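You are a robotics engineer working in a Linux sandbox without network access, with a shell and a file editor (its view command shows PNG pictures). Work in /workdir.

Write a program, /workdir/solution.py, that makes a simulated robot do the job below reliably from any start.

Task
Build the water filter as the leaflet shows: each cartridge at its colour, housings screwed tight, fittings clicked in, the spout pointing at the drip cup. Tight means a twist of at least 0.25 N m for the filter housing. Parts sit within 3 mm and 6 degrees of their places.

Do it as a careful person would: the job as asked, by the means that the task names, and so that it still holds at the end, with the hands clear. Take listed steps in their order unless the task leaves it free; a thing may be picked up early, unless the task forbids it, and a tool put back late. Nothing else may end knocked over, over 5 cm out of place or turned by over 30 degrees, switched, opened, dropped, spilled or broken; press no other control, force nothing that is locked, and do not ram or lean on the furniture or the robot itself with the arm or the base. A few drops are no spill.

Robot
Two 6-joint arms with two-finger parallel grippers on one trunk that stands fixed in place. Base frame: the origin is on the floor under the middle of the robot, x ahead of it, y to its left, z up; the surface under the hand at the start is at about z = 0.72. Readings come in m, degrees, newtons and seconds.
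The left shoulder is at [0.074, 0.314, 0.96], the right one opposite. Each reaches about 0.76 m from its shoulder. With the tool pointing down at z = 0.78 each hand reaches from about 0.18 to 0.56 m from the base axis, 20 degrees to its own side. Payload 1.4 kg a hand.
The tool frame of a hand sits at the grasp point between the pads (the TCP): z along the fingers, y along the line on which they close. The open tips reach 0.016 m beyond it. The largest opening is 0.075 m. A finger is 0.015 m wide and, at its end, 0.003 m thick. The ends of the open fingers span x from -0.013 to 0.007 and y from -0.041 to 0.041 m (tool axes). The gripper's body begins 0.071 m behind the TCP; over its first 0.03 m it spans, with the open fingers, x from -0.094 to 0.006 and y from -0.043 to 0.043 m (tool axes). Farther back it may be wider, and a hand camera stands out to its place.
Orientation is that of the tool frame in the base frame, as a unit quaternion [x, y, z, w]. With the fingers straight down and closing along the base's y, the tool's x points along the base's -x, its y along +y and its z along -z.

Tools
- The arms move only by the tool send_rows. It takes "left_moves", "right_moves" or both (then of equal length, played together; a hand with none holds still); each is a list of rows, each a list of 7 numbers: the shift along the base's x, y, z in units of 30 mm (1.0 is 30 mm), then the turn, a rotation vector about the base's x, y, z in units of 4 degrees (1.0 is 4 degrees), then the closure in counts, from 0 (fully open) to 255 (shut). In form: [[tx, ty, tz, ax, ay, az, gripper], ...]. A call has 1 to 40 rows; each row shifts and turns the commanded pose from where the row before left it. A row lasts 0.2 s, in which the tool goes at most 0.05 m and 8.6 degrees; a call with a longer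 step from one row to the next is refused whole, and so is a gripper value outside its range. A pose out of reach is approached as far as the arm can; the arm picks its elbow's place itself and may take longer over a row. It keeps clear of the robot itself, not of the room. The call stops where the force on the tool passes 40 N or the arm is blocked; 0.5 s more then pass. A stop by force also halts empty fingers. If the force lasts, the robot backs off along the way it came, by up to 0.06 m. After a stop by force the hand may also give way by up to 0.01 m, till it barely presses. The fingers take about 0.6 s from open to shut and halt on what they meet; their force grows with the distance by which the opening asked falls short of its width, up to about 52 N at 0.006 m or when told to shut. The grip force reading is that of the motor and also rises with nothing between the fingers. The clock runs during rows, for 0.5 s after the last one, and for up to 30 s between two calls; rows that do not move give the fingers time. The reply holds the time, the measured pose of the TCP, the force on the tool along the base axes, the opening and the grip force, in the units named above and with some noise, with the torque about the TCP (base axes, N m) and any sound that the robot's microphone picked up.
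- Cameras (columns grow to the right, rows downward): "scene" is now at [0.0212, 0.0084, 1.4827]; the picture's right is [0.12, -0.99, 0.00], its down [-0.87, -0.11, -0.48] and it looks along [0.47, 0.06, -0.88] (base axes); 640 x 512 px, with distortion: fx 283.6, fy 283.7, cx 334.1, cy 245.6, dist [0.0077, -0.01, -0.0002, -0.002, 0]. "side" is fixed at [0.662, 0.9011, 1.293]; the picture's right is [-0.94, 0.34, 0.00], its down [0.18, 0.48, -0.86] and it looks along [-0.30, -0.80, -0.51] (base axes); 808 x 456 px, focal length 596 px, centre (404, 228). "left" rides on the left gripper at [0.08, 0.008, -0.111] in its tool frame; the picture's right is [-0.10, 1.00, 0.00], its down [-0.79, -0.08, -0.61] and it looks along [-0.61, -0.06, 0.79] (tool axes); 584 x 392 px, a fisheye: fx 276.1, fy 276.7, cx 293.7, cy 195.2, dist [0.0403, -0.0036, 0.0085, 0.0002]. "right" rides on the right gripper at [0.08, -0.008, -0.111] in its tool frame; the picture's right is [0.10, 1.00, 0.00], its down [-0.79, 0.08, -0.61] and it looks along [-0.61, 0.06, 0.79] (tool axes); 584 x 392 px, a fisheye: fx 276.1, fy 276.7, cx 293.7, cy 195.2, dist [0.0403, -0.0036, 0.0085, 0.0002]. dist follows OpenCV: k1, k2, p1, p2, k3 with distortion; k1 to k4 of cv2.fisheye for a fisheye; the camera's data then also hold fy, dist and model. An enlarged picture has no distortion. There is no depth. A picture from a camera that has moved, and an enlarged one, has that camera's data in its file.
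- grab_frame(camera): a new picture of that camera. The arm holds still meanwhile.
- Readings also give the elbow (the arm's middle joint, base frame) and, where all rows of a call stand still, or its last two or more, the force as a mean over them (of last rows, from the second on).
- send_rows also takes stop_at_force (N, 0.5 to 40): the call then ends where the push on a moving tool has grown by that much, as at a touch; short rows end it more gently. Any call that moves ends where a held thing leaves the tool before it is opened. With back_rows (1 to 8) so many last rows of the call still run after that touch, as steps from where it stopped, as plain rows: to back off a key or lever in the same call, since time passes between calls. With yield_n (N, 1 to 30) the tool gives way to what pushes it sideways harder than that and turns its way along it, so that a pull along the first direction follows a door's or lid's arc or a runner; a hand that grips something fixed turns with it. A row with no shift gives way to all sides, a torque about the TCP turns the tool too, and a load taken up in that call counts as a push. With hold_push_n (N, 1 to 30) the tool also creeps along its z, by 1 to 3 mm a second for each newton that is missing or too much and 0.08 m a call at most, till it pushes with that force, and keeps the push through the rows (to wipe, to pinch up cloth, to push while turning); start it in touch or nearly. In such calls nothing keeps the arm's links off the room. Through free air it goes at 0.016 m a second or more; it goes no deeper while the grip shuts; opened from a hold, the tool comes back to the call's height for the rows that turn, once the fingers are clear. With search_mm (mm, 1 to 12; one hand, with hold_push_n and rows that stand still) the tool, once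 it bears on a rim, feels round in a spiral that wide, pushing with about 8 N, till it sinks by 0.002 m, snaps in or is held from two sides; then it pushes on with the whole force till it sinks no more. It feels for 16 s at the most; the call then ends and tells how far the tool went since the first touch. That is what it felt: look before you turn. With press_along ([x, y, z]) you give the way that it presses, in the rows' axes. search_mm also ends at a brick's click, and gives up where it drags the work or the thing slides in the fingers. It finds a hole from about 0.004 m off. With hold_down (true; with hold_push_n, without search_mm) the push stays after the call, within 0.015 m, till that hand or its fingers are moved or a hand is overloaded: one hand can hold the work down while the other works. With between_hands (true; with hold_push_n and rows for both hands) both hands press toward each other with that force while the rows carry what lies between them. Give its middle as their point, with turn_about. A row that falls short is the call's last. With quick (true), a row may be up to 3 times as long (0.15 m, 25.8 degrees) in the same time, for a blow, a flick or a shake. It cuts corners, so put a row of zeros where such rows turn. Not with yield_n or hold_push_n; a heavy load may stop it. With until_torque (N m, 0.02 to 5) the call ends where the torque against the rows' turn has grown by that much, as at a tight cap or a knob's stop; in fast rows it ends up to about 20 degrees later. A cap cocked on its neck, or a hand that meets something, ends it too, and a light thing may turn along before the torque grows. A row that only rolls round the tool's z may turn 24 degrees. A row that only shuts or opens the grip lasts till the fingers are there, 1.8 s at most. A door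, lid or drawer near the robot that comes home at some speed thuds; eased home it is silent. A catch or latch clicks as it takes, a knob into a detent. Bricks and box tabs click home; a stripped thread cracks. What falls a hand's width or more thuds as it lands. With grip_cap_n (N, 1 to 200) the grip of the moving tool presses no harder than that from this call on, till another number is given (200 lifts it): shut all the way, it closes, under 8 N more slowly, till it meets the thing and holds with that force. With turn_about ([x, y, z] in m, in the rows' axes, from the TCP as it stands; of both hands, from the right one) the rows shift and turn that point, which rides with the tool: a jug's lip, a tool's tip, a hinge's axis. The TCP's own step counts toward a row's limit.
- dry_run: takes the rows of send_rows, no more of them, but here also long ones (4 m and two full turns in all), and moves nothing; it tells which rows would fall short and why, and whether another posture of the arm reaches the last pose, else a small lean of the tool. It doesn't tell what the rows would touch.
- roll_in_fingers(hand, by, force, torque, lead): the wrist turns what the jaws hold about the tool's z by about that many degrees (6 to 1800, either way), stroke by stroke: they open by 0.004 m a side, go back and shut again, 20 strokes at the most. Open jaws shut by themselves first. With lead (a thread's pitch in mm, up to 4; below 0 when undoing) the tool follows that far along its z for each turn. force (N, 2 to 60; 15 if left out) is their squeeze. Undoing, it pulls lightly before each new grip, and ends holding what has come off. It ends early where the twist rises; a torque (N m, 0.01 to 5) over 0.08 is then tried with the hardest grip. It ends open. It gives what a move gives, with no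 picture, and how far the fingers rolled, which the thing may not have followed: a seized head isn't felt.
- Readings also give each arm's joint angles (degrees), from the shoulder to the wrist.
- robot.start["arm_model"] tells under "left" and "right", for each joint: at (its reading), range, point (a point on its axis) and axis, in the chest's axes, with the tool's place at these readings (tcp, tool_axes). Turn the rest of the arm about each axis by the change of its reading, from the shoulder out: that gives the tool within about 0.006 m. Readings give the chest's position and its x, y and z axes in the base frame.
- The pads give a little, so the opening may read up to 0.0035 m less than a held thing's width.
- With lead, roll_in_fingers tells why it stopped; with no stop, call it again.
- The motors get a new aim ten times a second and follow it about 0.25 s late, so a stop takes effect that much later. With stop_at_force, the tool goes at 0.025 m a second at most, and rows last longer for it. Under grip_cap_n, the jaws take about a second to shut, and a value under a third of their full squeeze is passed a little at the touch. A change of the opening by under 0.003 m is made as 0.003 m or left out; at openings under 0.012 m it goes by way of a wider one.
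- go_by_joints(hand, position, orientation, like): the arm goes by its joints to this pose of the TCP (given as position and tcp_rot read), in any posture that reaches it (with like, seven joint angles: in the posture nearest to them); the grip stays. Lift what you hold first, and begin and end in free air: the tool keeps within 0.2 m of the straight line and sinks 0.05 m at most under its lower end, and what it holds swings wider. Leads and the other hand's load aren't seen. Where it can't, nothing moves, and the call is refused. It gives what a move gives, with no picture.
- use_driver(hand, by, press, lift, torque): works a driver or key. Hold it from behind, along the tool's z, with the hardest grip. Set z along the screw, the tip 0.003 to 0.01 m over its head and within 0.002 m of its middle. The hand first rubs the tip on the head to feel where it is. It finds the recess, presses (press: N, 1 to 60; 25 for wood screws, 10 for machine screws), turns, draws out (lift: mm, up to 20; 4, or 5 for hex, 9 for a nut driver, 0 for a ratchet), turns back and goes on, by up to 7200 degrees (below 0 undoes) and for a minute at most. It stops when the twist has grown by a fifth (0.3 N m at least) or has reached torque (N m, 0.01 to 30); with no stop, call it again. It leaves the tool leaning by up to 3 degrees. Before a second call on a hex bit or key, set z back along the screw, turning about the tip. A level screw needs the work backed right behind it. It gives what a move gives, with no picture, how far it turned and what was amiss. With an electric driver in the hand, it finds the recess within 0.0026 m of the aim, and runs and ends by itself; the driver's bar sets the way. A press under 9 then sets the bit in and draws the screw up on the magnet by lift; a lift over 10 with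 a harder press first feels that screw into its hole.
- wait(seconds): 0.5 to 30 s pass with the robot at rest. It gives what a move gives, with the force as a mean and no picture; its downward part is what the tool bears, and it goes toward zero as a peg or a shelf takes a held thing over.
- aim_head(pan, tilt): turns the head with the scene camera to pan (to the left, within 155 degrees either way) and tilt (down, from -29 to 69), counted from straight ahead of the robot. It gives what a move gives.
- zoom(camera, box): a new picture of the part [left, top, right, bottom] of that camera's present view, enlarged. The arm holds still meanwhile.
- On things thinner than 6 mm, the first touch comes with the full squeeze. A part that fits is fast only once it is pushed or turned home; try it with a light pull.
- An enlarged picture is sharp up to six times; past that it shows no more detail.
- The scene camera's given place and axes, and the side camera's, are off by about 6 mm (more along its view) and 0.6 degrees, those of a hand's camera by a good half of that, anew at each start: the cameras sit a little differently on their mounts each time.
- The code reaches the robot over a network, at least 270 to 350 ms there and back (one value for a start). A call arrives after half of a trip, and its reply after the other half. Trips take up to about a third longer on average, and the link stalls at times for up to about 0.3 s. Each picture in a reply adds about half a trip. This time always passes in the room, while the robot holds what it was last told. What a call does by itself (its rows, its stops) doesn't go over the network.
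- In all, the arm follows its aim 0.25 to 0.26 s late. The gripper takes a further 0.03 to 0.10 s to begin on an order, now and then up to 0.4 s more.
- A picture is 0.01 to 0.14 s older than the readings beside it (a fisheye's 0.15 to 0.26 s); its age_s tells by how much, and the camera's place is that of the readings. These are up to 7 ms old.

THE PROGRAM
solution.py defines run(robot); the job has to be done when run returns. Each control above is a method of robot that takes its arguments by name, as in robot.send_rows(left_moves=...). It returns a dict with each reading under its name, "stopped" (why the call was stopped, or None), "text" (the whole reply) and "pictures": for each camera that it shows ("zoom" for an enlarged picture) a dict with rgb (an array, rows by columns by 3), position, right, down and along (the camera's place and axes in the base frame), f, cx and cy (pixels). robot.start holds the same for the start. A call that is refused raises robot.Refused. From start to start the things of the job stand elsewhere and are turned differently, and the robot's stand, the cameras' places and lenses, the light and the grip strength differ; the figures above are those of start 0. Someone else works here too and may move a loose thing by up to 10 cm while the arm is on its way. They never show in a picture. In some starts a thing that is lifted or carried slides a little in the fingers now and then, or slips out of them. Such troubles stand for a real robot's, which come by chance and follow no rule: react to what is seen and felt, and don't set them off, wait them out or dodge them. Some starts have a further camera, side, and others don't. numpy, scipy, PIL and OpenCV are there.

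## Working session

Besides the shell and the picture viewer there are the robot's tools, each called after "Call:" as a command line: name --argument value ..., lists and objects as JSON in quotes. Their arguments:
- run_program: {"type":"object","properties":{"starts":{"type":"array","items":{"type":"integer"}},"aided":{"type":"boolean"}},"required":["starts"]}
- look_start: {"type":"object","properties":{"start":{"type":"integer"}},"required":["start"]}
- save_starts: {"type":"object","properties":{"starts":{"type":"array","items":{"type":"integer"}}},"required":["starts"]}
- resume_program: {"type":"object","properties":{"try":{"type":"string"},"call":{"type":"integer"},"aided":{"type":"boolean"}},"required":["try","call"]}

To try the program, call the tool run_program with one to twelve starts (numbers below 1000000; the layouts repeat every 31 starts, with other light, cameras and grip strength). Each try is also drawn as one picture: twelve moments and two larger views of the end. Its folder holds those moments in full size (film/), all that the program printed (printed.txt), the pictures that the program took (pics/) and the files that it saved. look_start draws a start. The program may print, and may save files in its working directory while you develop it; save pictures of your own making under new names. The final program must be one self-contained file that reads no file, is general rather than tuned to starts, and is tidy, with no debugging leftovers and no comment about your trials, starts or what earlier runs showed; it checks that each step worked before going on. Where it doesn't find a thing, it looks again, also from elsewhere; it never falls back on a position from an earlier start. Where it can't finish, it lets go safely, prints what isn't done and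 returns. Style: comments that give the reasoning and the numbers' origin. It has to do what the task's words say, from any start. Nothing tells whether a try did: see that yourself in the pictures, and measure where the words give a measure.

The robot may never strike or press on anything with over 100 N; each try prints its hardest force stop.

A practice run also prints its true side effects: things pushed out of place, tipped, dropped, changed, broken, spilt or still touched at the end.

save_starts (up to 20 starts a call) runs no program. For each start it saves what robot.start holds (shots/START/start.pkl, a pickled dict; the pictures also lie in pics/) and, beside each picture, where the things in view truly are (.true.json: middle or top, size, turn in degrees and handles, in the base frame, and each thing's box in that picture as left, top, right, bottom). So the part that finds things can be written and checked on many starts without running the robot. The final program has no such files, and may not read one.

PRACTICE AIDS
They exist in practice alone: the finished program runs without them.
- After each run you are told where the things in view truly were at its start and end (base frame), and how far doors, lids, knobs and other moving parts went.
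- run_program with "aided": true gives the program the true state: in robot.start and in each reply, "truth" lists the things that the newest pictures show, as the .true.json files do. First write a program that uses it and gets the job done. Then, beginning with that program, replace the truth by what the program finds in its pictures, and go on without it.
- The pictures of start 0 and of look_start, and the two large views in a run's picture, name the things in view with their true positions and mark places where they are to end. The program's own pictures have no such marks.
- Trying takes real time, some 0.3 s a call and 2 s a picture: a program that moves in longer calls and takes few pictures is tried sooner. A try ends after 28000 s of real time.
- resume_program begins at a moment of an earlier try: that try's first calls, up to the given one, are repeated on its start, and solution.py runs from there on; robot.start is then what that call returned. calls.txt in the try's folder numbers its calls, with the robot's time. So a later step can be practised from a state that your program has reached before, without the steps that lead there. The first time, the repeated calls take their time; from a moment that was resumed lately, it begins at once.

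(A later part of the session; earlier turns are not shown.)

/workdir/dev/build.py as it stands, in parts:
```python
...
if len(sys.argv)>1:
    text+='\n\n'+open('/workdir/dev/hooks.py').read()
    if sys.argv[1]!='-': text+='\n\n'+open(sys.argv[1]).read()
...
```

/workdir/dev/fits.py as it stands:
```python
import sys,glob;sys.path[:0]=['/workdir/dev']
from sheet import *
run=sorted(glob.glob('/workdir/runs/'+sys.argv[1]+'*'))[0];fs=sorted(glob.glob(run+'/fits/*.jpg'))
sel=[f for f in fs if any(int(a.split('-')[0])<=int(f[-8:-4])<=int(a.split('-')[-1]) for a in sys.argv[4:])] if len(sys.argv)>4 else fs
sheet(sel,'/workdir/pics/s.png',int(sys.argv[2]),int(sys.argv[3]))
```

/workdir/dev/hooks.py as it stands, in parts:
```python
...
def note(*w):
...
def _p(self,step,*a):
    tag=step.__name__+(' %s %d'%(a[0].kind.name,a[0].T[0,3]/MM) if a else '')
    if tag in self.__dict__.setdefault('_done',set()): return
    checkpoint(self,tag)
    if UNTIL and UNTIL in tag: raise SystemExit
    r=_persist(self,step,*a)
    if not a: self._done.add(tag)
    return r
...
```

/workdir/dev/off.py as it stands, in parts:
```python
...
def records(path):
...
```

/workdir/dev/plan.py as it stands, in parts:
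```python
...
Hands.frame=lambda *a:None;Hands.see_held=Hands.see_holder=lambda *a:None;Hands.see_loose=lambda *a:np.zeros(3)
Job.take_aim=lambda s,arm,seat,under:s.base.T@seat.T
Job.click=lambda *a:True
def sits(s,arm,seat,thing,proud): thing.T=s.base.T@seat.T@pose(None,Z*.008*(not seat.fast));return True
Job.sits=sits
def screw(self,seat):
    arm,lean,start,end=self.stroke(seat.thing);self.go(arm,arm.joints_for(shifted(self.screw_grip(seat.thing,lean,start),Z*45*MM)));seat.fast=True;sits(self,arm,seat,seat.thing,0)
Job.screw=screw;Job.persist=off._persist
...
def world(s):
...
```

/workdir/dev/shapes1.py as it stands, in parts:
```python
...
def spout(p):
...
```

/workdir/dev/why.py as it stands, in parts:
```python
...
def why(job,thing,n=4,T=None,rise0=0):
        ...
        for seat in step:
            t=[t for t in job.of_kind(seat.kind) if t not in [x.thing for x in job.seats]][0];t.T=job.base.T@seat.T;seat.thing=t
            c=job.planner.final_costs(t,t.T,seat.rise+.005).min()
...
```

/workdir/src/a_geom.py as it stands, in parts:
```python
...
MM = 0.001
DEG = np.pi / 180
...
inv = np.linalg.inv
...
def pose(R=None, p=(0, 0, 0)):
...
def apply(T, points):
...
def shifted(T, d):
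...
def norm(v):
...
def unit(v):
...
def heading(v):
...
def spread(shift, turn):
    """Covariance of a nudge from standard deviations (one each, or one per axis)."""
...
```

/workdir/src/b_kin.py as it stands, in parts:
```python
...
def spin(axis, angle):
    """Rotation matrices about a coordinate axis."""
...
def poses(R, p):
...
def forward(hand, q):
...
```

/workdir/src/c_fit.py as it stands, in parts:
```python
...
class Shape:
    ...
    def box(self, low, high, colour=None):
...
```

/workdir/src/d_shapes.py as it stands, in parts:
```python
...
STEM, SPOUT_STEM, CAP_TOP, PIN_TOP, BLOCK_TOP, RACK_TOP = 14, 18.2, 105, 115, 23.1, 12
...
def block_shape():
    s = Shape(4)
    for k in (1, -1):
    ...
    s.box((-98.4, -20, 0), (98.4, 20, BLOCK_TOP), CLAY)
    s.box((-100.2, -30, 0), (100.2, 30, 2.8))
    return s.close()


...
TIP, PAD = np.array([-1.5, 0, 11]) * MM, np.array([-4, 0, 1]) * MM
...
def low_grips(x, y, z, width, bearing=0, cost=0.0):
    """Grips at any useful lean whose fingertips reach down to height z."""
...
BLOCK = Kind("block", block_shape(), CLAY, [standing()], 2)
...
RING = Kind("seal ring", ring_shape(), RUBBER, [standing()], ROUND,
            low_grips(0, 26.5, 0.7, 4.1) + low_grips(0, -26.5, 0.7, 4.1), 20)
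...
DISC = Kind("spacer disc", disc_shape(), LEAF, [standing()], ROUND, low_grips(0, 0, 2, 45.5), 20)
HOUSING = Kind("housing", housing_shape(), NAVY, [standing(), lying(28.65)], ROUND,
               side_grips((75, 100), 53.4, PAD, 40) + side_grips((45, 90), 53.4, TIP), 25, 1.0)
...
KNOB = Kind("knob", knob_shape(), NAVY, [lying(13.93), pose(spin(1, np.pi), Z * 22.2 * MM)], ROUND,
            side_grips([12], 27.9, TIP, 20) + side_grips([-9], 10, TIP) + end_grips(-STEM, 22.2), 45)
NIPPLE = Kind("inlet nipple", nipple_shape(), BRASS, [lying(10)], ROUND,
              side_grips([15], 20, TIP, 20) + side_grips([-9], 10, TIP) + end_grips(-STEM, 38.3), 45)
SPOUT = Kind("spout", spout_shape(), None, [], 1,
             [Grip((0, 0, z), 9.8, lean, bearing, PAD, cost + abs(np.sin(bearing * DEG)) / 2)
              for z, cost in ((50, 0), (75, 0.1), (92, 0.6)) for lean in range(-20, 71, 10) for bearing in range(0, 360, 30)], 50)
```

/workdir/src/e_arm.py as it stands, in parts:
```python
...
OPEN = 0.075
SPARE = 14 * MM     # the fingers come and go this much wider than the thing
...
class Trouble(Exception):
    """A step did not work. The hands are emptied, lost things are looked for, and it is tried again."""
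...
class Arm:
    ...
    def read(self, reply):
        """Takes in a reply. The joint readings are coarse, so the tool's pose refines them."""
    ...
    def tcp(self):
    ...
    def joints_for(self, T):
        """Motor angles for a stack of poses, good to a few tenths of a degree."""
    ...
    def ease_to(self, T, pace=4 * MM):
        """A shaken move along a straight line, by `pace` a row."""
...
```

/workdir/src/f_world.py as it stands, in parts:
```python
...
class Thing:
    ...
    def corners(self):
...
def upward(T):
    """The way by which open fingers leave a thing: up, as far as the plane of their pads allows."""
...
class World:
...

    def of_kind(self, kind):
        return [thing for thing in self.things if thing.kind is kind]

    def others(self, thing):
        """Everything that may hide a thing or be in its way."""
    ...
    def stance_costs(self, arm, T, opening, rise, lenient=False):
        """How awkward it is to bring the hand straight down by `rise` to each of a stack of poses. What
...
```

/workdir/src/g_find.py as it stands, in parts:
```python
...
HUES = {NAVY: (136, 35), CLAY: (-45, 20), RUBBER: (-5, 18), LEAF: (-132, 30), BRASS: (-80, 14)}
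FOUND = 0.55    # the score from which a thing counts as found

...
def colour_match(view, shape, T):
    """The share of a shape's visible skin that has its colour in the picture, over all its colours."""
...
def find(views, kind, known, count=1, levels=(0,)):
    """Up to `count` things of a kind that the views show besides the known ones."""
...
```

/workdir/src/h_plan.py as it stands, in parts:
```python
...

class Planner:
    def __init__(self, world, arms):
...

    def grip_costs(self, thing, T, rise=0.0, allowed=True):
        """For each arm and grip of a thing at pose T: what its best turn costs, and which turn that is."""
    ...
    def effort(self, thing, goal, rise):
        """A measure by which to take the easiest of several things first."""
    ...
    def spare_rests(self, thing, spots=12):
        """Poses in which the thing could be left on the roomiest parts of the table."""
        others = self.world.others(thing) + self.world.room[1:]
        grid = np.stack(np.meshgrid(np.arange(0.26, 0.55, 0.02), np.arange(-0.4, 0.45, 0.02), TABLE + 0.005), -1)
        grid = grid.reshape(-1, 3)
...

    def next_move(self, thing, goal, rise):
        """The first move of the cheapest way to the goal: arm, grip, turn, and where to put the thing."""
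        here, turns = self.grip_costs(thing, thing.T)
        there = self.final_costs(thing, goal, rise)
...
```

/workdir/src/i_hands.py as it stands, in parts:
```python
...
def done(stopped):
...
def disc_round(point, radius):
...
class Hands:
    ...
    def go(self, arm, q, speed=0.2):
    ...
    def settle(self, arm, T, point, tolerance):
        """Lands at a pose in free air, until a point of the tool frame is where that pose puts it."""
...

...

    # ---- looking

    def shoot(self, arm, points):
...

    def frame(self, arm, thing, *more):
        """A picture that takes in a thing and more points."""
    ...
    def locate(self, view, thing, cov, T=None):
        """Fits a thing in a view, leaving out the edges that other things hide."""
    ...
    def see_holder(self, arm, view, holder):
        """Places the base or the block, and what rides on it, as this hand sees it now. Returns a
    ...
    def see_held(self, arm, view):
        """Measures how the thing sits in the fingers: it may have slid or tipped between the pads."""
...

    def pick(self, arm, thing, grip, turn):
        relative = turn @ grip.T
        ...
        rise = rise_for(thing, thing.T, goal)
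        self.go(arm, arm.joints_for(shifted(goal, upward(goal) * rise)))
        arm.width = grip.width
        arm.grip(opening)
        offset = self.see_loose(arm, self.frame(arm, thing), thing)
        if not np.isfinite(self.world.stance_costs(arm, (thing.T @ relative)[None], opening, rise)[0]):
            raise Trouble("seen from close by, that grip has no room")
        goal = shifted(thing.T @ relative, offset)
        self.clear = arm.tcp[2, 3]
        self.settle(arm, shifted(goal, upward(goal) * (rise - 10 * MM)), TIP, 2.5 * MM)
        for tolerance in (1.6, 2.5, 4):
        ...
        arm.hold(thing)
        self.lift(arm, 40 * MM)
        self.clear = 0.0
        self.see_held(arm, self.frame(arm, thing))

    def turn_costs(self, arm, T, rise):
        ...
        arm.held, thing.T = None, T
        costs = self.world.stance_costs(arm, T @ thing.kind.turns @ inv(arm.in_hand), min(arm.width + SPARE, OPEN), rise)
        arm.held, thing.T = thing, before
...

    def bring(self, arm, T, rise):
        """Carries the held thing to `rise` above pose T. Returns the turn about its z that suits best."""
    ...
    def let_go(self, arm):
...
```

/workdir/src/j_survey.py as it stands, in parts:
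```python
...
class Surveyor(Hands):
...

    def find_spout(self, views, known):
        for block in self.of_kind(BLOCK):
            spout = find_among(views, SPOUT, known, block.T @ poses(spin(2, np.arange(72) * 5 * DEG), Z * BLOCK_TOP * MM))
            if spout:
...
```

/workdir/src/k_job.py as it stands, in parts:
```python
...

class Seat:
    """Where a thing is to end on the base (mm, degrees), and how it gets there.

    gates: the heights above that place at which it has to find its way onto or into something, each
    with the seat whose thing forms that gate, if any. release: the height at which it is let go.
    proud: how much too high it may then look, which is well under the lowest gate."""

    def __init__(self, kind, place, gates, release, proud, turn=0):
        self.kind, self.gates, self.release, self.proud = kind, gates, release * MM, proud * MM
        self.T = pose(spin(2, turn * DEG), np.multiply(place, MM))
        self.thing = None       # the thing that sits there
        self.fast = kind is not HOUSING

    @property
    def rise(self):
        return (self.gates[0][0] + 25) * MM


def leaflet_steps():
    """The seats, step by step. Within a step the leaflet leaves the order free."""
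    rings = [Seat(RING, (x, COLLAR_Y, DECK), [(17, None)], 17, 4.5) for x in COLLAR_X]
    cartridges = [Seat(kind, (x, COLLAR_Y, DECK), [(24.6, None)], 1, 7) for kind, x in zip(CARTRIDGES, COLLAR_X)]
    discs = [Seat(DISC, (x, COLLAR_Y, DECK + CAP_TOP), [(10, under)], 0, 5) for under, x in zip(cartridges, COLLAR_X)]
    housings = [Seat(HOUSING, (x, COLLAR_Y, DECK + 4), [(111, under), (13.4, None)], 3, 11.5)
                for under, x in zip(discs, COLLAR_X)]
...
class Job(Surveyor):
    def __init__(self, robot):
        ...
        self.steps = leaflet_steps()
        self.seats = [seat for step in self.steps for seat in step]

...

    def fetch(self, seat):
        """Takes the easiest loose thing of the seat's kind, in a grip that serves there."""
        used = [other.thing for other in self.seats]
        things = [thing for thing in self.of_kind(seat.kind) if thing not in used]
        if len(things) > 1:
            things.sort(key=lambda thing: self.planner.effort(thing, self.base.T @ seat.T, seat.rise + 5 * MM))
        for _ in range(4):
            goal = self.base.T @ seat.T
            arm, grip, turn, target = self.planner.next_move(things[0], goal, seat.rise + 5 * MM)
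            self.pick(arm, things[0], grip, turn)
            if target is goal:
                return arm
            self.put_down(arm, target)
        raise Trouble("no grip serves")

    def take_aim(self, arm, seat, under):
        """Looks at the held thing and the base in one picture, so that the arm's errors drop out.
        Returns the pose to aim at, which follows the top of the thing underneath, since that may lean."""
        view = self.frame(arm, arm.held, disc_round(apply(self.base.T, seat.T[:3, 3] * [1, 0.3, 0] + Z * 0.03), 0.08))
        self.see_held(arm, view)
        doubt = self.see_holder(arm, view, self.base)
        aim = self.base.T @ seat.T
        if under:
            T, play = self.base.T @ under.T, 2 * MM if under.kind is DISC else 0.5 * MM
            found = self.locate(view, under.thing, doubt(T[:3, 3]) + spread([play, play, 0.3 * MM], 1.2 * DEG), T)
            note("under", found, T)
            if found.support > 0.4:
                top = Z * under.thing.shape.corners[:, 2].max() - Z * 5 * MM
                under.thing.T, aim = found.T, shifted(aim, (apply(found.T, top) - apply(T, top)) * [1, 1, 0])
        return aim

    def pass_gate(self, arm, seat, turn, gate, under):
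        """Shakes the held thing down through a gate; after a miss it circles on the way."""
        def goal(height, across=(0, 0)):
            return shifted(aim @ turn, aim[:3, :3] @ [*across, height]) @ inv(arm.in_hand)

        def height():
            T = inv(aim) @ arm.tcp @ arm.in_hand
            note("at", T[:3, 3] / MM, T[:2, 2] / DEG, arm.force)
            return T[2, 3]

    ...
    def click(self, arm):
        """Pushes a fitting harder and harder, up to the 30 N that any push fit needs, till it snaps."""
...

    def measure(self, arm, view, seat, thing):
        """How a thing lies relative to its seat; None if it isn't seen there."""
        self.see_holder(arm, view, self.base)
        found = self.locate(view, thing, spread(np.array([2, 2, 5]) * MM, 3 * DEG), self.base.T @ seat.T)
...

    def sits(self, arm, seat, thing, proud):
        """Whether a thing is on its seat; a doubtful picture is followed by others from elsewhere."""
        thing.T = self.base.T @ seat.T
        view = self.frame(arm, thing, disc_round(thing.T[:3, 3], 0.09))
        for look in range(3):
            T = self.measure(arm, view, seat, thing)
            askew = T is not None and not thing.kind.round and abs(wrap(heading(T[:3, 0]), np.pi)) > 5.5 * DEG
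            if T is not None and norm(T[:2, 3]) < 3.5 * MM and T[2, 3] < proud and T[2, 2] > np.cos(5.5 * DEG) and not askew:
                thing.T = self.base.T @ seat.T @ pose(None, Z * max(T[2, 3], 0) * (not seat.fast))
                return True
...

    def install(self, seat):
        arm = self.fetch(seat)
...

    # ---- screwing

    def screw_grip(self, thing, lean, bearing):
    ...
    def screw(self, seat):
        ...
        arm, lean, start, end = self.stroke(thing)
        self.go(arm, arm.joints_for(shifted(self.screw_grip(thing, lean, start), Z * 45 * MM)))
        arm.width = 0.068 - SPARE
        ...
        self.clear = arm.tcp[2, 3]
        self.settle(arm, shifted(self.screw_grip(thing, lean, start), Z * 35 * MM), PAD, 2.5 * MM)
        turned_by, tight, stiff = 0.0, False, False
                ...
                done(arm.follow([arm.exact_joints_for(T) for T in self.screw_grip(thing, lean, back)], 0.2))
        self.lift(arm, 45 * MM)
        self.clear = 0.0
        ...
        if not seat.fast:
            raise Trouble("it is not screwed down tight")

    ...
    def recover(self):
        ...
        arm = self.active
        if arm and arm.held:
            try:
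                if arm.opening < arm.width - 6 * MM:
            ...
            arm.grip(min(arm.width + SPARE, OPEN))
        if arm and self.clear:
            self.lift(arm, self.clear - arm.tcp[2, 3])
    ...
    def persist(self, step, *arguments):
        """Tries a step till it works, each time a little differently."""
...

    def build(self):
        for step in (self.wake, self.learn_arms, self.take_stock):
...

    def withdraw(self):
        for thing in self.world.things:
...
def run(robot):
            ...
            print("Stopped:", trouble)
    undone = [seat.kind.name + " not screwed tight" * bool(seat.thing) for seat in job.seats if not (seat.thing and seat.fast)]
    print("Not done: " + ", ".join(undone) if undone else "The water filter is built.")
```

```bash
cd /workdir; cat > dev/ed.py <<'E'
import glob
def _f(f): return f if '/' in f else glob.glob('/workdir/src/%s_*.py'%f)[0]
def sub(f,a,b,n=1):
    f=_f(f);t=open(f).read()
    if a not in t: print('NOT FOUND in',f,repr(a[:70]));return
    open(f,'w').write(t.replace(a,b) if n==0 else t.replace(a,b,n))
def between(f,a,b,new):
    "replaces from the start of a up to the start of b (None: end)"
    f=_f(f);t=open(f).read()
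    if a not in t or (b and b not in t[t.index(a):]): print('NOT FOUND in',f,repr(a[:50]),repr(b));return
    i=t.index(a);j=t.index(b,i) if b else len(t);open(f,'w').write(t[:i]+new+t[j:])
E
export PYTHONPATH=/workdir/dev; python3 - <<'E'
from ed import *
sub('g','FOUND = 0.55    # the score from which a thing counts as found','FOUND, SURE = 0.55, 0.88    # scores from which a thing counts as found, and no better pose is sought')
sub('h','''        """Poses in which the thing could be left on the roomiest parts of the table."""
''','''        """Poses in which the thing could be left: on the roomiest parts of the table, or for the spout,
        which can't stand, in its block."""
        if thing.kind is SPOUT:
            return list(spout_stands(self.world.of_kind(BLOCK)[0], 12))
''')
sub('h','''class Planner:''','''def spout_stands(block, count):
    return block.T @ poses(spin(2, np.arange(count) * 2 * np.pi / count), Z * BLOCK_TOP * MM)


class Planner:''')
sub('h','def next_move(self, thing, goal, rise):','def next_move(self, thing, lift, goal, rise):')
sub('h','here, turns = self.grip_costs(thing, thing.T)','here, turns = self.grip_costs(thing, thing.T, lift)')
sub('i','def pick(self, arm, thing, grip, turn):','def pick(self, arm, thing, grip, turn, lift):')
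sub('i','self.lift(arm, 40 * MM)\n        self.clear = 0.0\n        self.see_held','self.lift(arm, lift)\n        self.clear = 0.0\n        self.see_held')
sub('i','(thing.T @ relative)[None], opening, rise)[0]','(thing.T @ relative)[None], opening, rise, True)[0]')
sub('i','''        costs = self.world.stance_costs(arm, T @ thing.kind.turns @ inv(arm.in_hand), min(arm.width + SPARE, OPEN), rise)''','''        tcp = T @ thing.kind.turns @ inv(arm.in_hand)
        costs = self.world.stance_costs(arm, tcp, min(arm.width + SPARE, OPEN), rise, True)''')
between('j','    def of_kind','    def find_spout','')
sub('j','self.of_kind','self.world.of_kind',0)
sub('j','block.T @ poses(spin(2, np.arange(72) * 5 * DEG), Z * BLOCK_TOP * MM)','spout_stands(block, 72)')
between('j','                if len(self.world.of_kind(kind)) < count:','            if not self.world.of_kind(SPOUT)','''                for _ in range(count):      # things that touch show as one patch, until one of them is known
                    lacking = count - len(world.of_kind(kind))
                    if lacking:
                        world.things += find(views, kind, world.others(None), lacking, (RACK_TOP, 0)[kind is not RING:])
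''')
sub('j','not self.world.of_kind(SPOUT)','not world.of_kind(SPOUT)');sub('j','len(self.world.of_kind(kind))','len(world.of_kind(kind))');sub('j','self.world.of_kind(RING)','world.of_kind(RING)')
sub('d','''    s.box((-100.2, -30, 0), (100.2, 30, 2.8))
''','''    s.box((-100.2, -30, 0), (100.2, 30, 2.8))
    s.twins = [pose(None, X * k * MM) for k in (-20, -10, 10, 20)]
''')
between('k','class Seat','def leaflet_steps','''class Seat:
    """Where a thing is to end on its holder (mm, degrees), and how it gets there.

    gates: the heights above that place at which it has to find its way onto or into something, each
    with the seat whose thing forms that gate, if any. release: the height at which it is let go.
    proud: how much too high it may then look, which is well under the lowest gate."""

    def __init__(self, kind, place, gates, release, proud, turn=0):
        self.kind, self.gates, self.release, self.proud = kind, gates, release * MM, proud * MM
        self.T = pose(spin(2, turn * DEG), np.multiply(place, MM))
        self.rise = (gates[0][0] + 25 - max(release, 0)) * MM      # from the release to free air
        self.holder = self.thing = None
        self.placed = self.done = False     # a housing is placed first and screwed down afterwards

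    @property
    def place(self):
        return self.holder.T @ self.T

    @property
    def release_place(self):
        return shifted(self.place, Z * max(self.release, 0))


''')
between('k','    def fetch','    def pass_gate','''    def fetch(self, seat):
        """Takes the seat's thing, or else the easiest loose one of its kind, in a grip that serves there."""
        rise, used = seat.rise + 5 * MM, [other.thing for other in self.seats]
        thing = seat.thing or min((thing for thing in self.world.of_kind(seat.kind) if thing not in used),
                                  key=lambda thing: self.planner.effort(thing, seat.release_place, rise))
        for _ in range(4):
            goal, lift = seat.release_place, max(40 * MM, seat.rise if thing.holder else 0)
            arm, grip, turn, target = self.planner.next_move(thing, lift, goal, rise)
            self.pick(arm, thing, grip, turn, lift)
            if target is goal:
                return arm
            self.put_down(arm, target)
        raise Trouble("no grip serves")

    def put_down(self, arm, T):
        if arm.held.kind is not SPOUT:
            return super().put_down(arm, T)
        block = self.world.of_kind(BLOCK)[0]
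        seat = Seat(SPOUT, Z * BLOCK_TOP, [(SPOUT_STEM, None)], 0, 0, heading((inv(block.T) @ T)[:3, 0]) / DEG)
        seat.holder, spout = block, arm.held
        self.set_on(arm, seat)
        self.let_go(arm)
        spout.T, spout.holder = seat.place, block

    def take_aim(self, arm, seat, under):
        """Looks at the held thing and the holder in one picture, so that the arm's errors drop out.
        Returns the pose to aim at, which follows the top of the thing underneath, since that may lean."""
        middle = apply(seat.holder.T, seat.T[:3, 3] * [1, 0.3, 0] + Z * 0.03)
        view = self.frame(arm, arm.held, disc_round(middle, 0.08))
        self.see_held(arm, view)
        doubt = self.see_holder(arm, view, seat.holder)
        aim = seat.place
        if under:
            T, play = under.place, 2 * MM if under.kind is DISC else 0.5 * MM
            found = self.locate(view, under.thing, doubt(T[:3, 3]) + spread([play, play, 0.3 * MM], 1.2 * DEG), T)
            note("under", found, T)
            if found.support > 0.4:
                top = Z * under.thing.shape.corners[:, 2].max() - Z * 5 * MM
                under.thing.T, aim = found.T, shifted(aim, (apply(found.T, top) - apply(T, top)) * [1, 1, 0])
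            elif colour_match(view, under.thing.shape, T) < 0.2:
                under.placed, under.done, under.thing.lost = False, False, True
                raise Trouble("the %s has left its place" % under.kind.name)
        return aim

''')
sub('k','self.base.T @ seat.T','seat.place',0)
between('k','    def install','    # ---- screwing','''    def set_on(self, arm, seat):
        turn = self.bring(arm, seat.release_place, seat.rise)
        for k, (gate, under) in enumerate(seat.gates):
            goal = self.pass_gate(arm, seat, turn, gate * MM, under)
            lower = (seat.gates[k + 1][0] + 17) * MM if k + 1 < len(seat.gates) else seat.release
            if lower < gate * MM - 9 * MM:
                done(arm.ease_to(goal(lower)))

    def press_ring(self, seat):
        """A ring may hang askew on the thread. Open fingers that straddle the collar push it down."""
        ring, opening = seat.thing, 0.051
        slope, ring.T = unit(ring.T[:3, 2] * [1, 1, 0]), seat.place
        grips = np.array([turn @ grip.T for grip in low_grips(0, 0, 4.5, 0) for turn in RING.turns])
        costs = {arm: self.world.stance_costs(arm, seat.place @ grips, opening, 40 * MM, True)
                 - 2 * np.abs((seat.place @ grips)[:, :3, 1] @ slope) for arm in self.arms.values()}
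        arm = min(costs, key=lambda arm: costs[arm].min())
        grip = grips[np.argmin(costs[arm])]
        self.hover(arm, seat.place @ grip, 40 * MM, opening)
        self.see_holder(arm, self.frame(arm, ring, disc_round(ring.centre, 0.08)), self.base)
        self.settle(arm, shifted(seat.place @ grip, Z * 22 * MM), TIP, 1.2 * MM)
        done(arm.ease_to(seat.place @ grip, 2 * MM))
        self.rise_clear(arm)
        return arm

    def install(self, seat):
        arm = self.fetch(seat)
        thing = seat.thing = arm.held
        self.set_on(arm, seat)
        clicked = thing.kind not in (KNOB, NIPPLE, SPOUT) or self.click(arm)
        self.let_go(arm)
        thing.holder = self.base
        seat.placed = self.sits(arm, seat, seat.proud) and clicked
        for _ in range(2):
            if thing.kind is RING and not (seat.placed or thing.lost) and norm((thing.T - seat.place)[:2, 3]) < 5 * MM:
                seat.placed = self.sits(self.press_ring(seat), seat, seat.proud)
        if not seat.placed:
            raise Trouble("it does not sit as it should")
        seat.done = thing.kind is not HOUSING

''')
sub('k','def measure(self, arm, view, seat, thing):\n        """How a thing lies relative to its seat; None if it isn\'t seen there."""\n','def measure(self, arm, view, seat):\n        """How a seat\'s thing lies relative to it; None if it isn\'t seen there."""\n        thing = seat.thing\n')
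sub('k','def sits(self, arm, seat, thing, proud):','def sits(self, arm, seat, proud):')
sub('k','''others from elsewhere."""
''','''others from elsewhere."""
        thing = seat.thing
''')
sub('k','self.measure(arm, view, seat, thing)','self.measure(arm, view, seat)');sub('k',"* (not seat.fast))","* (thing.kind is HOUSING))")
between('k','        self.go(arm, arm.joints_for(shifted(self.screw_grip','        self.settle(arm, shifted(self.screw_grip','        self.hover(arm, self.screw_grip(thing, lean, start), 45 * MM, 0.068)\n')
between('k','        self.lift(arm, 45 * MM)','            raise Trouble("it is not screwed','''        self.rise_clear(arm)
        seat.done = self.sits(arm, seat, 3 * MM) and tight
        if not seat.done:
''')
between('k','        if arm and self.clear:','        if arm and arm.held:\n            self.put_aside','        if arm:\n            self.rise_clear(arm)\n')
between('k','    def build','    def withdraw','''    def advance(self):
        """Works on the first seat that is not done."""
        seat = next(seat for seat in self.seats if not seat.done)
        (self.screw if seat.placed else self.install)(seat)

    def order_seats(self):
        """Far seats first, as seen from where the things lie, so that none is built in."""
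        for step in self.steps:
            source = np.mean([thing.centre for seat in step for thing in self.world.of_kind(seat.kind)], 0)
            for seat in step:
                seat.holder = self.base
            step.sort(key=lambda seat: -norm(seat.place[:3, 3] - source))
        self.seats = sum(self.steps, [])

    def build(self):
        for step in (self.wake, self.learn_arms, self.take_stock, self.order_seats):
            self.persist(step)
        for _ in range(2 * len(self.seats)):
            if not all(seat.done for seat in self.seats):
                self.persist(self.advance)

''')
sub('k','''[seat.kind.name + " not screwed tight" * bool(seat.thing) for seat in job.seats if not (seat.thing and seat.fast)]''','''[seat.kind.name + " (not screwed tight)" * seat.placed for seat in job.seats if not seat.done]''')
sub('k',"self.seats = [seat for step in self.steps for seat in step]","self.seats = sum(self.steps, [])")
sub('i','''    # ---- looking
''','''    def hover(self, arm, T, rise, opening):
        """Goes to `rise` above a pose that lies among things, and sets the fingers for it."""
        self.go(arm, arm.joints_for(shifted(T, upward(T) * rise)))
        arm.width = opening - SPARE
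        arm.grip(opening)
        self.clear = arm.tcp[2, 3]

    def rise_clear(self, arm):
        if self.clear:
            self.lift(arm, self.clear - arm.tcp[2, 3])
        self.clear = 0.0

    # ---- looking
''')
between('i','        self.go(arm, arm.joints_for(shifted(goal, upward(goal) * rise)))','        offset =','''        self.hover(arm, goal, rise, opening)
        arm.width = grip.width
''')
sub('i','''        self.clear = arm.tcp[2, 3]
        self.settle(arm, shifted(goal, upward''','''        self.settle(arm, shifted(goal, upward''')
sub('dev/hooks.py',"""tag=step.__name__+(' %s %d'%(a[0].kind.name,a[0].T[0,3]/MM) if a else '')""","""tag=step.__name__
    if tag=='advance': x=next(x for x in self.seats if not x.done);tag='%s %s %d'%('screw' if x.placed else 'install',x.kind.name,x.T[0,3]/MM)""")
sub('dev/hooks.py',"if not a: self._done.add(tag)","if ' ' not in tag: self._done.add(tag)")
p='dev/plan.py'
sub(p,"s.base.T@seat.T\n","seat.place\n");between(p,"def sits","Job.sits","def sits(s,arm,seat,proud): seat.thing.T=seat.place@pose(None,Z*.008*(proud>.01));return True\n");sub(p,"seat.fast=True;sits(self,arm,seat,seat.thing,0)","seat.done=True;sits(self,arm,seat,0)")
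for f in ('dev/det.py','dev/why.py'): sub(f,'job.of_kind','job.world.of_kind',0)
E
python3 dev/build.py -; (timeout 560 python3 dev/plan.py 9 12 > /tmp/a.txt 2>&1 & timeout 560 python3 dev/plan.py 16 0 > /tmp/b.txt 2>&1; wait); cat /tmp/a.txt /tmp/b.txt | sed -E 's/(ring|cart|disc|hous):[01]\S+ //g'
```

```text
Traceback (most recent call last):
  File "/workdir/dev/plan.py", line 3, in <module>
    from off import *
  File "/workdir/dev/off.py", line 3, in <module>
    exec(compile(open('/workdir/solution.py').read(),'solution.py','exec'),globals())
    ~~~~^^^^^^^^^^^^^^^^^^^^^^^^^^^^^^^^^^^^^^^^^^^^^^^^^^^^^^^^^^^^^^^^^^^^^^^^^^^^^
  File "solution.py", line 1, in <module>
    import cv2
ModuleNotFoundError: No module named 'cv2'
Traceback (most recent call last):
  File "/workdir/dev/plan.py", line 3, in <module>
    from off import *
  File "/workdir/dev/off.py", line 3, in <module>
    exec(compile(open('/workdir/solution.py').read(),'solution.py','exec'),globals())
    ~~~~^^^^^^^^^^^^^^^^^^^^^^^^^^^^^^^^^^^^^^^^^^^^^^^^^^^^^^^^^^^^^^^^^^^^^^^^^^^^^
  File "solution.py", line 1, in <module>
    import cv2
ModuleNotFoundError: No module named 'cv2'
```

```bash
cd /workdir; cat > e <<'E'
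#!/bin/sh
cd /workdir; python3 -c "import sys;sys.path.insert(0,'dev');from ed import *;exec(sys.stdin.read())"
E
chmod +x e; (timeout 560 python3 dev/plan.py 9 12 > /tmp/a.txt 2>&1 & timeout 560 python3 dev/plan.py 16 0 > /tmp/b.txt 2>&1; wait); cat /tmp/a.txt /tmp/b.txt | sed -E 's/(ring|cart|disc|hous):[01]\S+ //g'
```

```text
9 cpu 24 rows 3023 S0.9r10/210 S1.1r29/150 S1.1l29/150 cup:0.8r22 grid:4.5r12 knob:0.8r37> knob:0.9l12 nipp:3.7r11 spou:2.6r240
12 cpu 21 rows 3360 S1.1r40/150 S1.2r29/139 S1.1l29/150 cup:0.5r12> cup:1.0r24 grid:0.7l9> grid:3.1l16 knob:1.4r37> knob:0.9l12 nipp:1.2r36> nipp:1.0r12 spou:0.9r270> spou:2.3r330
16 cpu 33 rows 3495 S1.1r40/150 S1.0l10/210 S1.0l10/210 cup:0.8r24 grid:2.6l10 knob:2.1r35> !no free way! knob:1.6r35> !no free way! knob:1.7r35> knob:1.7l12 nipp:1.6r20> nipp:1.8r12 spou:0.5r312> spou:1.8l324
0 cpu 20 rows 3086 S1.4r40/119 S1.3l29/130 S1.2l29/140 cup:0.8l24 grid:2.5l10 nipp:2.2r35> nipp:1.8r12 knob:0.6r14> knob:0.9r12 spou:1.1r312
```

Call:
run_program --starts '[0,13]'

```text
start 0: the program ran to its end; ended at 878 s after 624 calls; force stops 0; side effects: none; picture: runs/032_start0/film.png
truly, at the start (base frame, m): water filter base middle [0.483, 0.079, 0.75], turned -94.0 degrees; seal ring middle [0.312, 0.158, 0.734], turned -81.0 degrees; sediment cartridge middle [0.304, 0.233, 0.777], turned 176.0 degrees; spacer disc middle [0.322, -0.364, 0.725], turned -51.0 degrees; seal ring middle [0.326, 0.071, 0.734], turned -81.0 degrees; carbon cartridge middle [0.484, 0.269, 0.777], turned -87.0 degrees; spacer disc middle [0.408, -0.328, 0.725], turned 30.0 degrees; seal ring middle [0.339, -0.015, 0.734], turned -81.0 degrees; ceramic cartridge middle [0.578, 0.317, 0.777], turned 89.0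 degrees; spacer disc middle [0.502, -0.12, 0.725], turned 43.0 degrees; drip cup middle [0.264, -0.138, 0.73], turned -113.0 degrees; drip grid middle [0.282, 0.417, 0.733], turned 81.0 degrees; filter housing middle [0.355, 0.361, 0.785], turned -84.0 degrees; filter housing middle [0.463, 0.343, 0.785], turned -71.0 degrees; filter housing middle [0.663, 0.407, 0.748], turned -4.0 degrees; inlet nipple middle [0.606, -0.161, 0.73], turned 82.0 degrees
truly, at the end (base frame, m): water filter base middle [0.483, 0.079, 0.75], turned -94.0 degrees; seal ring middle [0.312, 0.158, 0.734], turned -81.0 degrees; sediment cartridge middle [0.304, 0.233, 0.777], turned 176.0 degrees; spacer disc middle [0.322, -0.364, 0.725], turned -51.0 degrees; seal ring middle [0.326, 0.071, 0.734], turned -81.0 degrees; carbon cartridge middle [0.484, 0.269, 0.777], turned -87.0 degrees; spacer disc middle [0.408, -0.328, 0.725], turned 30.0 degrees; seal ring middle [0.519, 0.165, 0.769], turned -149.0 degrees; ceramic cartridge middle [0.578, 0.317, 0.777], turned 89.0 degrees; spacer disc middle [0.502, -0.12, 0.725], turned 43.0 degrees; drip cup middle [0.264, -0.138, 0.73], turned -113.0 degrees; drip grid middle [0.282, 0.417, 0.733], turned 81.0 degrees; filter housing middle [0.355, 0.361, 0.785], turned -84.0 degrees; filter housing middle [0.463, 0.343, 0.785], turned -71.0 degrees; filter housing middle [0.663, 0.407, 0.748], turned -4.0 degrees; inlet nipple middle [0.606, -0.161, 0.73], turned 82.0 degrees
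Stopped: the seal ring is not found
Not done: seal ring, seal ring, seal ring, ceramic cartridge, carbon cartridge, sediment cartridge, spacer disc, spacer disc, spacer disc, housing, housing, housing, drip cup, drip grid, inlet nipple, knob, spout
calls 624 troubles 9

start 13: the program ran to its end; ended at 662 s after 325 calls; force stops 0; side effects: none; picture: runs/032_start13/film.png
truly, at the start (base frame, m): water filter base middle [0.413, -0.031, 0.75], turned -82.0 degrees; seal ring middle [0.218, 0.054, 0.734], turned -80.0 degrees; sediment cartridge middle [0.321, 0.212, 0.777], turned 31.0 degrees; spacer disc middle [0.202, -0.355, 0.725], turned 9.0 degrees; seal ring middle [0.233, -0.033, 0.734], turned -80.0 degrees; carbon cartridge middle [0.462, 0.227, 0.777], turned 70.0 degrees; spacer disc middle [0.503, -0.458, 0.725], turned -56.0 degrees; seal ring middle [0.249, -0.119, 0.734], turned -80.0 degrees; ceramic cartridge middle [0.583, 0.242, 0.777], turned 74.0 degrees; spacer disc middle [0.523, -0.31, 0.725], turned -86.0 degrees; drip cup middle [0.216, -0.218, 0.73], turned 6.0 degrees; drip grid middle [0.227, 0.182, 0.733], turned 84.0 degrees; filter housing middle [0.27, 0.309, 0.748], turned 163.0 degrees; filter housing middle [0.397, 0.339, 0.748], turned 33.0 degrees; filter housing middle [0.529, 0.342, 0.748], turned 152.0 degrees; inlet nipple middle [0.329, -0.198, 0.73], turned 171.0 degrees
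truly, at the end (base frame, m): water filter base middle [0.402, -0.027, 0.75], turned -77.0 degrees; seal ring middle [0.452, -0.106, 0.758], turned -145.0 degrees; sediment cartridge middle [0.321, 0.212, 0.777], turned 31.0 degrees; spacer disc middle [0.202, -0.355, 0.725], turned 9.0 degrees; seal ring middle [0.413, 0.065, 0.758], turned 126.0 degrees; carbon cartridge middle [0.462, 0.227, 0.777], turned 70.0 degrees; spacer disc middle [0.503, -0.458, 0.725], turned -56.0 degrees; seal ring middle [0.248, -0.12, 0.734], turned -80.0 degrees; ceramic cartridge middle [0.583, 0.242, 0.777], turned 74.0 degrees; spacer disc middle [0.523, -0.31, 0.725], turned -86.0 degrees; drip cup middle [0.216, -0.218, 0.73], turned 6.0 degrees; drip grid middle [0.227, 0.182, 0.733], turned 84.0 degrees; filter housing middle [0.27, 0.309, 0.748], turned 163.0 degrees; filter housing middle [0.397, 0.339, 0.748], turned 33.0 degrees; filter housing middle [0.529, 0.342, 0.748], turned 152.0 degrees; inlet nipple middle [0.329, -0.198, 0.73], turned 171.0 degrees
Stopped: the fingers did not close on it
Not done: seal ring, seal ring, ceramic cartridge, carbon cartridge, sediment cartridge, spacer disc, spacer disc, spacer disc, housing, housing, housing, drip cup, drip grid, inlet nipple, knob, spout
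calls 325 troubles 9
```

```bash
cd /workdir; sed -n '/install seal/,$p' runs/032_start0/notes.txt | cut -c1-130 | head -30; echo; sed -n '/install seal ring -88/,$p' runs/032_start13/notes.txt | grep -vE "land|base sup|loose" | cut -c1-130 | head -70
```

```text
#76 113s CHECKPOINT install seal ring -88 cpu 72
#76 113s PLAN seal ring 0.62 left 13 2 True [0.51 0.17 0.77]
#79 149s loose sup 0.92 n 122 sh 0.89 [ 1.47 -0.06 -0.05  0.3  -0.01 -0.  ] 1.0
#80 152s land [-1.09  1.79  0.74]
#83 161s grip 3.4 22.5 [ 0.19 -0.41 -0.59  0.08  0.16 -0.15]
#85 164s held sup 0.94 n 101 sh 0.74 [-0.95 -0.98  0.76  1.54  0.35  0.06]
#88 170s held sup 0.94 n 101 sh 0.75 [ 0.29 -0.3  -2.81 -3.35 -0.41 -0.04]
#88 170s base sup 0.94 n 220 sh 0.43 [ 0.12  0.06 -0.38  0.07 -0.06  0.04]
#89 174s land [ 0.78 -0.37  0.57]
#90 174s held sup 0.98 n 101 sh 0.75 [-0.01 -0.05  0.06 -0.1   0.08 -0.  ]
#90 174s base sup 0.96 n 210 sh 0.41 [-0.5  -0.4   0.28 -0.01 -0.01 -0.09]
#91 178s at [-0.65 -0.9  15.73] [0.09 0.26] [ 2.  -1.  -1.1]
#94 183s base sup 0.91 n 183 sh 0.36 [ 0.14  0.29 -0.38 -0.03  0.07  0.01]
#94 183s seated seal ring 0.94 124 [ 0.23  0.4  10.61] [ -0.72 -18.43] -0.12
#96 186s base sup 0.92 n 458 sh 0.89 [ 1.21  0.48  1.06 -0.01  0.02 -0.02]
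#96 186s seated seal ring 0.97 118 [ 0.91  0.29 10.07] [ -1.21 -18.13] -0.19
#98 192s base sup 0.87 n 383 sh 0.73 [-1.66  1.18 -0.35  0.02  0.06  0.12]
#98 192s seated seal ring 0.94 121 [-0.25 -0.07  8.73] [ -1.35 -18.05] -0.22
#101 201s base sup 0.83 n 168 sh 0.31 [ 1.32 -1.56 -0.54 -0.04 -0.18 -0.03]
#102 205s land [-0.97  0.83  0.34]
#103 208s land [-1.    0.77 -2.04]
#104 210s land [-0.51  0.91 -0.66]
#107 218s base sup 0.90 n 203 sh 0.37 [ 0.33  0.87  0.19 -0.05  0.08  0.1 ]
#107 218s seated seal ring 0.91 97 [-0.51  0.34  9.66] [ -3.62 -16.98] -0.55
#109 224s base sup 0.92 n 317 sh 0.59 [-0.43  0.5   0.43  0.22  0.03 -0.  ]
#109 224s seated seal ring 0.98 121 [0.18 0.27 9.98] [ -3.98 -14.06] -0.52
#111 230s base sup 0.85 n 232 sh 0.42 [-0.03 -1.08 -0.42 -0.08 -0.05 -0.12]
#111 230s seated seal ring 0.96 113 [-0.13  0.27  9.09] [ -4.48 -16.34] -0.65
#114 233s base sup 0.87 n 163 sh 0.30 [ 0.13 -0.23 -0.88 -0.01 -0.07  0.05]
#115 237s land [ 1.61 -0.09  0.71]

#108 216s CHECKPOINT install seal ring -88 cpu 68
#108 216s PLAN seal ring 0.66 left 0 2 True [0.43 0.06 0.77]
#116 238s grip 2.9 19.3 [ 0.02  0.39  0.13 -0.19  0.04 -0.06]
#118 241s held sup 1.00 n 90 sh 0.68 [-0.13  0.53 -0.09  0.25  0.21 -0.  ]
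#121 249s held sup 1.00 n 87 sh 0.66 [-0.03  0.15 -0.77 -0.19  0.41 -0.  ]
#123 253s held sup 1.00 n 89 sh 0.67 [ 0.06 -0.    0.09 -0.08 -0.   -0.  ]
#124 256s at [-0.11  0.74 16.77] [ 0.23 -0.05] [ 2.4 -3.4 -1. ]
#127 261s seated seal ring 0.87 105 [ 0.28 -0.78  8.13] [ 5.26 12.82] -0.07
#129 265s seated seal ring 0.95 105 [0.76 1.03 7.88] [-7.3  13.29] 0.87
#131 270s seated seal ring 0.94 107 [-0.24  0.7   7.9 ] [-6.59 13.29] 0.78
#138 288s seated seal ring 0.92 93 [1.1  0.52 9.56] [-6.56 15.42] 0.91
#140 291s seated seal ring 1.0 132 [ 0.71 -0.68  7.77] [-8.05  5.79] 0.38
#142 295s seated seal ring 0.94 89 [0.06 1.45 8.31] [-6.34 15.14] 0.86
#150 316s seated seal ring 0.89 90 [-0.94 -0.38  9.16] [-5.28 15.46] 0.73
#152 319s seated seal ring 0.88 86 [-1.57 -0.4   8.21] [-5.07 15.37] 0.7
#154 322s seated seal ring 0.91 92 [-0.99  0.66  7.95] [-5.22 15.09] 0.7
#154 322s TROUBLE advance it does not sit as it should
#154 322s PLAN seal ring 0.74 left 15 7 True [0.43 0.06 0.77]
#162 349s grip 6.7 41.7 [ 0.2   1.46 -0.84  0.27 -0.07 -0.04]
#164 352s held sup 0.23 n 48 sh 0.59 [14.6  -1.3  11.08  3.07 11.75 -3.32]
#164 352s TROUBLE advance it is not seen in the fingers
#165 352s held sup 0.21 n 48 sh 0.60 [15.71 -1.2  10.61  2.54 11.9  -3.07]
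#245 443s find seal ring 0.91 [0.42 0.06 0.76] [0.11 0.15 0.98]
#245 443s PLAN seal ring 1.4 left 12 35 True [0.43 0.06 0.77]
#252 466s grip 7.8 33.7 [ 2.03 -0.42 -1.43 -0.22 -0.45 -0.59]
#252 466s TROUBLE advance the fingers did not close on it
#258 478s find seal ring 0.68 [0.41 0.07 0.76] [ 0.04 -0.01  1.  ]
#258 478s find seal ring 0.64 [0.41 0.07 0.76] [ 0.03 -0.01  1.  ]
#258 478s PLAN seal ring 1.24 left 9 32 True [0.43 0.06 0.77]
#265 498s TROUBLE advance something is in the fingers' way
#266 501s PLAN seal ring 1.29 right 6 15 True [0.43 0.06 0.77]
#274 525s TROUBLE advance something is in the fingers' way
#275 529s PLAN seal ring 1.47 right 4 19 True [0.43 0.06 0.77]
#283 551s grip 8.7 31.0 [ 3.4   3.34  2.11  0.7  -0.93  0.61]
#283 551s TROUBLE advance the fingers did not close on it
#289 563s find seal ring 0.58 [0.41 0.07 0.76] [-0.01  0.02  1.  ]
#289 563s find seal ring 0.58 [0.41 0.07 0.76] [-0.    0.02  1.  ]
#289 563s PLAN seal ring 1.62 left 9 34 True [0.43 0.06 0.77]
#297 586s TROUBLE advance something is in the fingers' way
#298 589s PLAN seal ring 1.39 right 5 13 True [0.43 0.06 0.77]
#305 612s grip 8.4 31.1 [ 2.22  0.96  1.15  0.04 -0.42  0.1 ]
#305 612s TROUBLE advance the fingers did not close on it
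#313 627s find seal ring 0.56 [0.41 0.07 0.76] [0.01 0.03 1.  ]
#313 627s PLAN seal ring 1.48 right 5 16 True [0.43 0.06 0.77]
#322 653s grip 9.6 28.1 [ 2.9   2.32  1.09  0.25 -0.67  0.43]
#322 653s TROUBLE advance the fingers did not close on it
#322 653s CHECKPOINT <lambda> cpu 80
#325 662s END cpu 80
```

```bash
cd /workdir; python3 - <<'E'
import sys;sys.path[:0]=['/workdir/dev']
from off import *
for r in records('032_start0/moves.pkl'):
    if 90<r['call']<108: print(r['call'],r['who'],len(r['aims']),forward(r['hand'],r['q'])[:3,3]/MM,(forward(r['hand'],r['aim'])[:3,3]-forward(r['hand'],r['q'])[:3,3])/MM,r['force'],r['opening'])
E
python3 dev/fits.py 032_start0 3 500 90-109
```

```text
91 shake 13 [497.23 142.4  795.35] [ 1.84 -1.1   0.91] [ 2.  -1.  -1.1] 0.0029
92 grip 1 [497.03 141.9  795.26] [ 2.04 -0.6   1.  ] [ 1.7 -1.1 -0.5] 0.0179
93 shake 13 [494.3  141.88 828.35] [ 3.52 -0.19  1.44] [-1.3  1.8 -0.5] 0.0179
95 follow 9 [575.52 268.14 915.2 ] [ 0.08  1.08 -2.52] [-12.2  -2.8  -3. ] 0.0179
97 follow 23 [436.61  90.51 939.09] [-0.89 -0.24  5.52] [ 7.8 -4.1  1.5] 0.0179
99 follow 34 [512.67 157.74 815.05] [ 2.18  2.19 -6.86] [-1.4 -0.6  1.7] 0.0179
100 grip 1 [513.19 158.19 815.01] [ 1.66  1.74 -6.82] [-1.6  1.1  0.7] 0.0509
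102 shake 11 [516.16 155.4  802.01] [ 1.65 -1.22 -1.06] [-8.3  3.1  0.2] 0.0509
103 shake 10 [516.12 155.28 799.57] [ 2.03 -1.44  1.25] [-2.8  0.3 -0.7] 0.0509
104 shake 10 [516.6  155.42 800.95] [ 1.89 -1.85  0.64] [-2.4 -0.2 -1.8] 0.0509
105 shake 18 [519.18 153.68 781.98] [-0.53 -0.52 -2.19] [ 3.2 -1.6  0.7] 0.0509
106 shake 13 [518.7  153.71 816.65] [ 1.73 -1.06 -0.38] [-2.   1.1 -1. ] 0.0509
```

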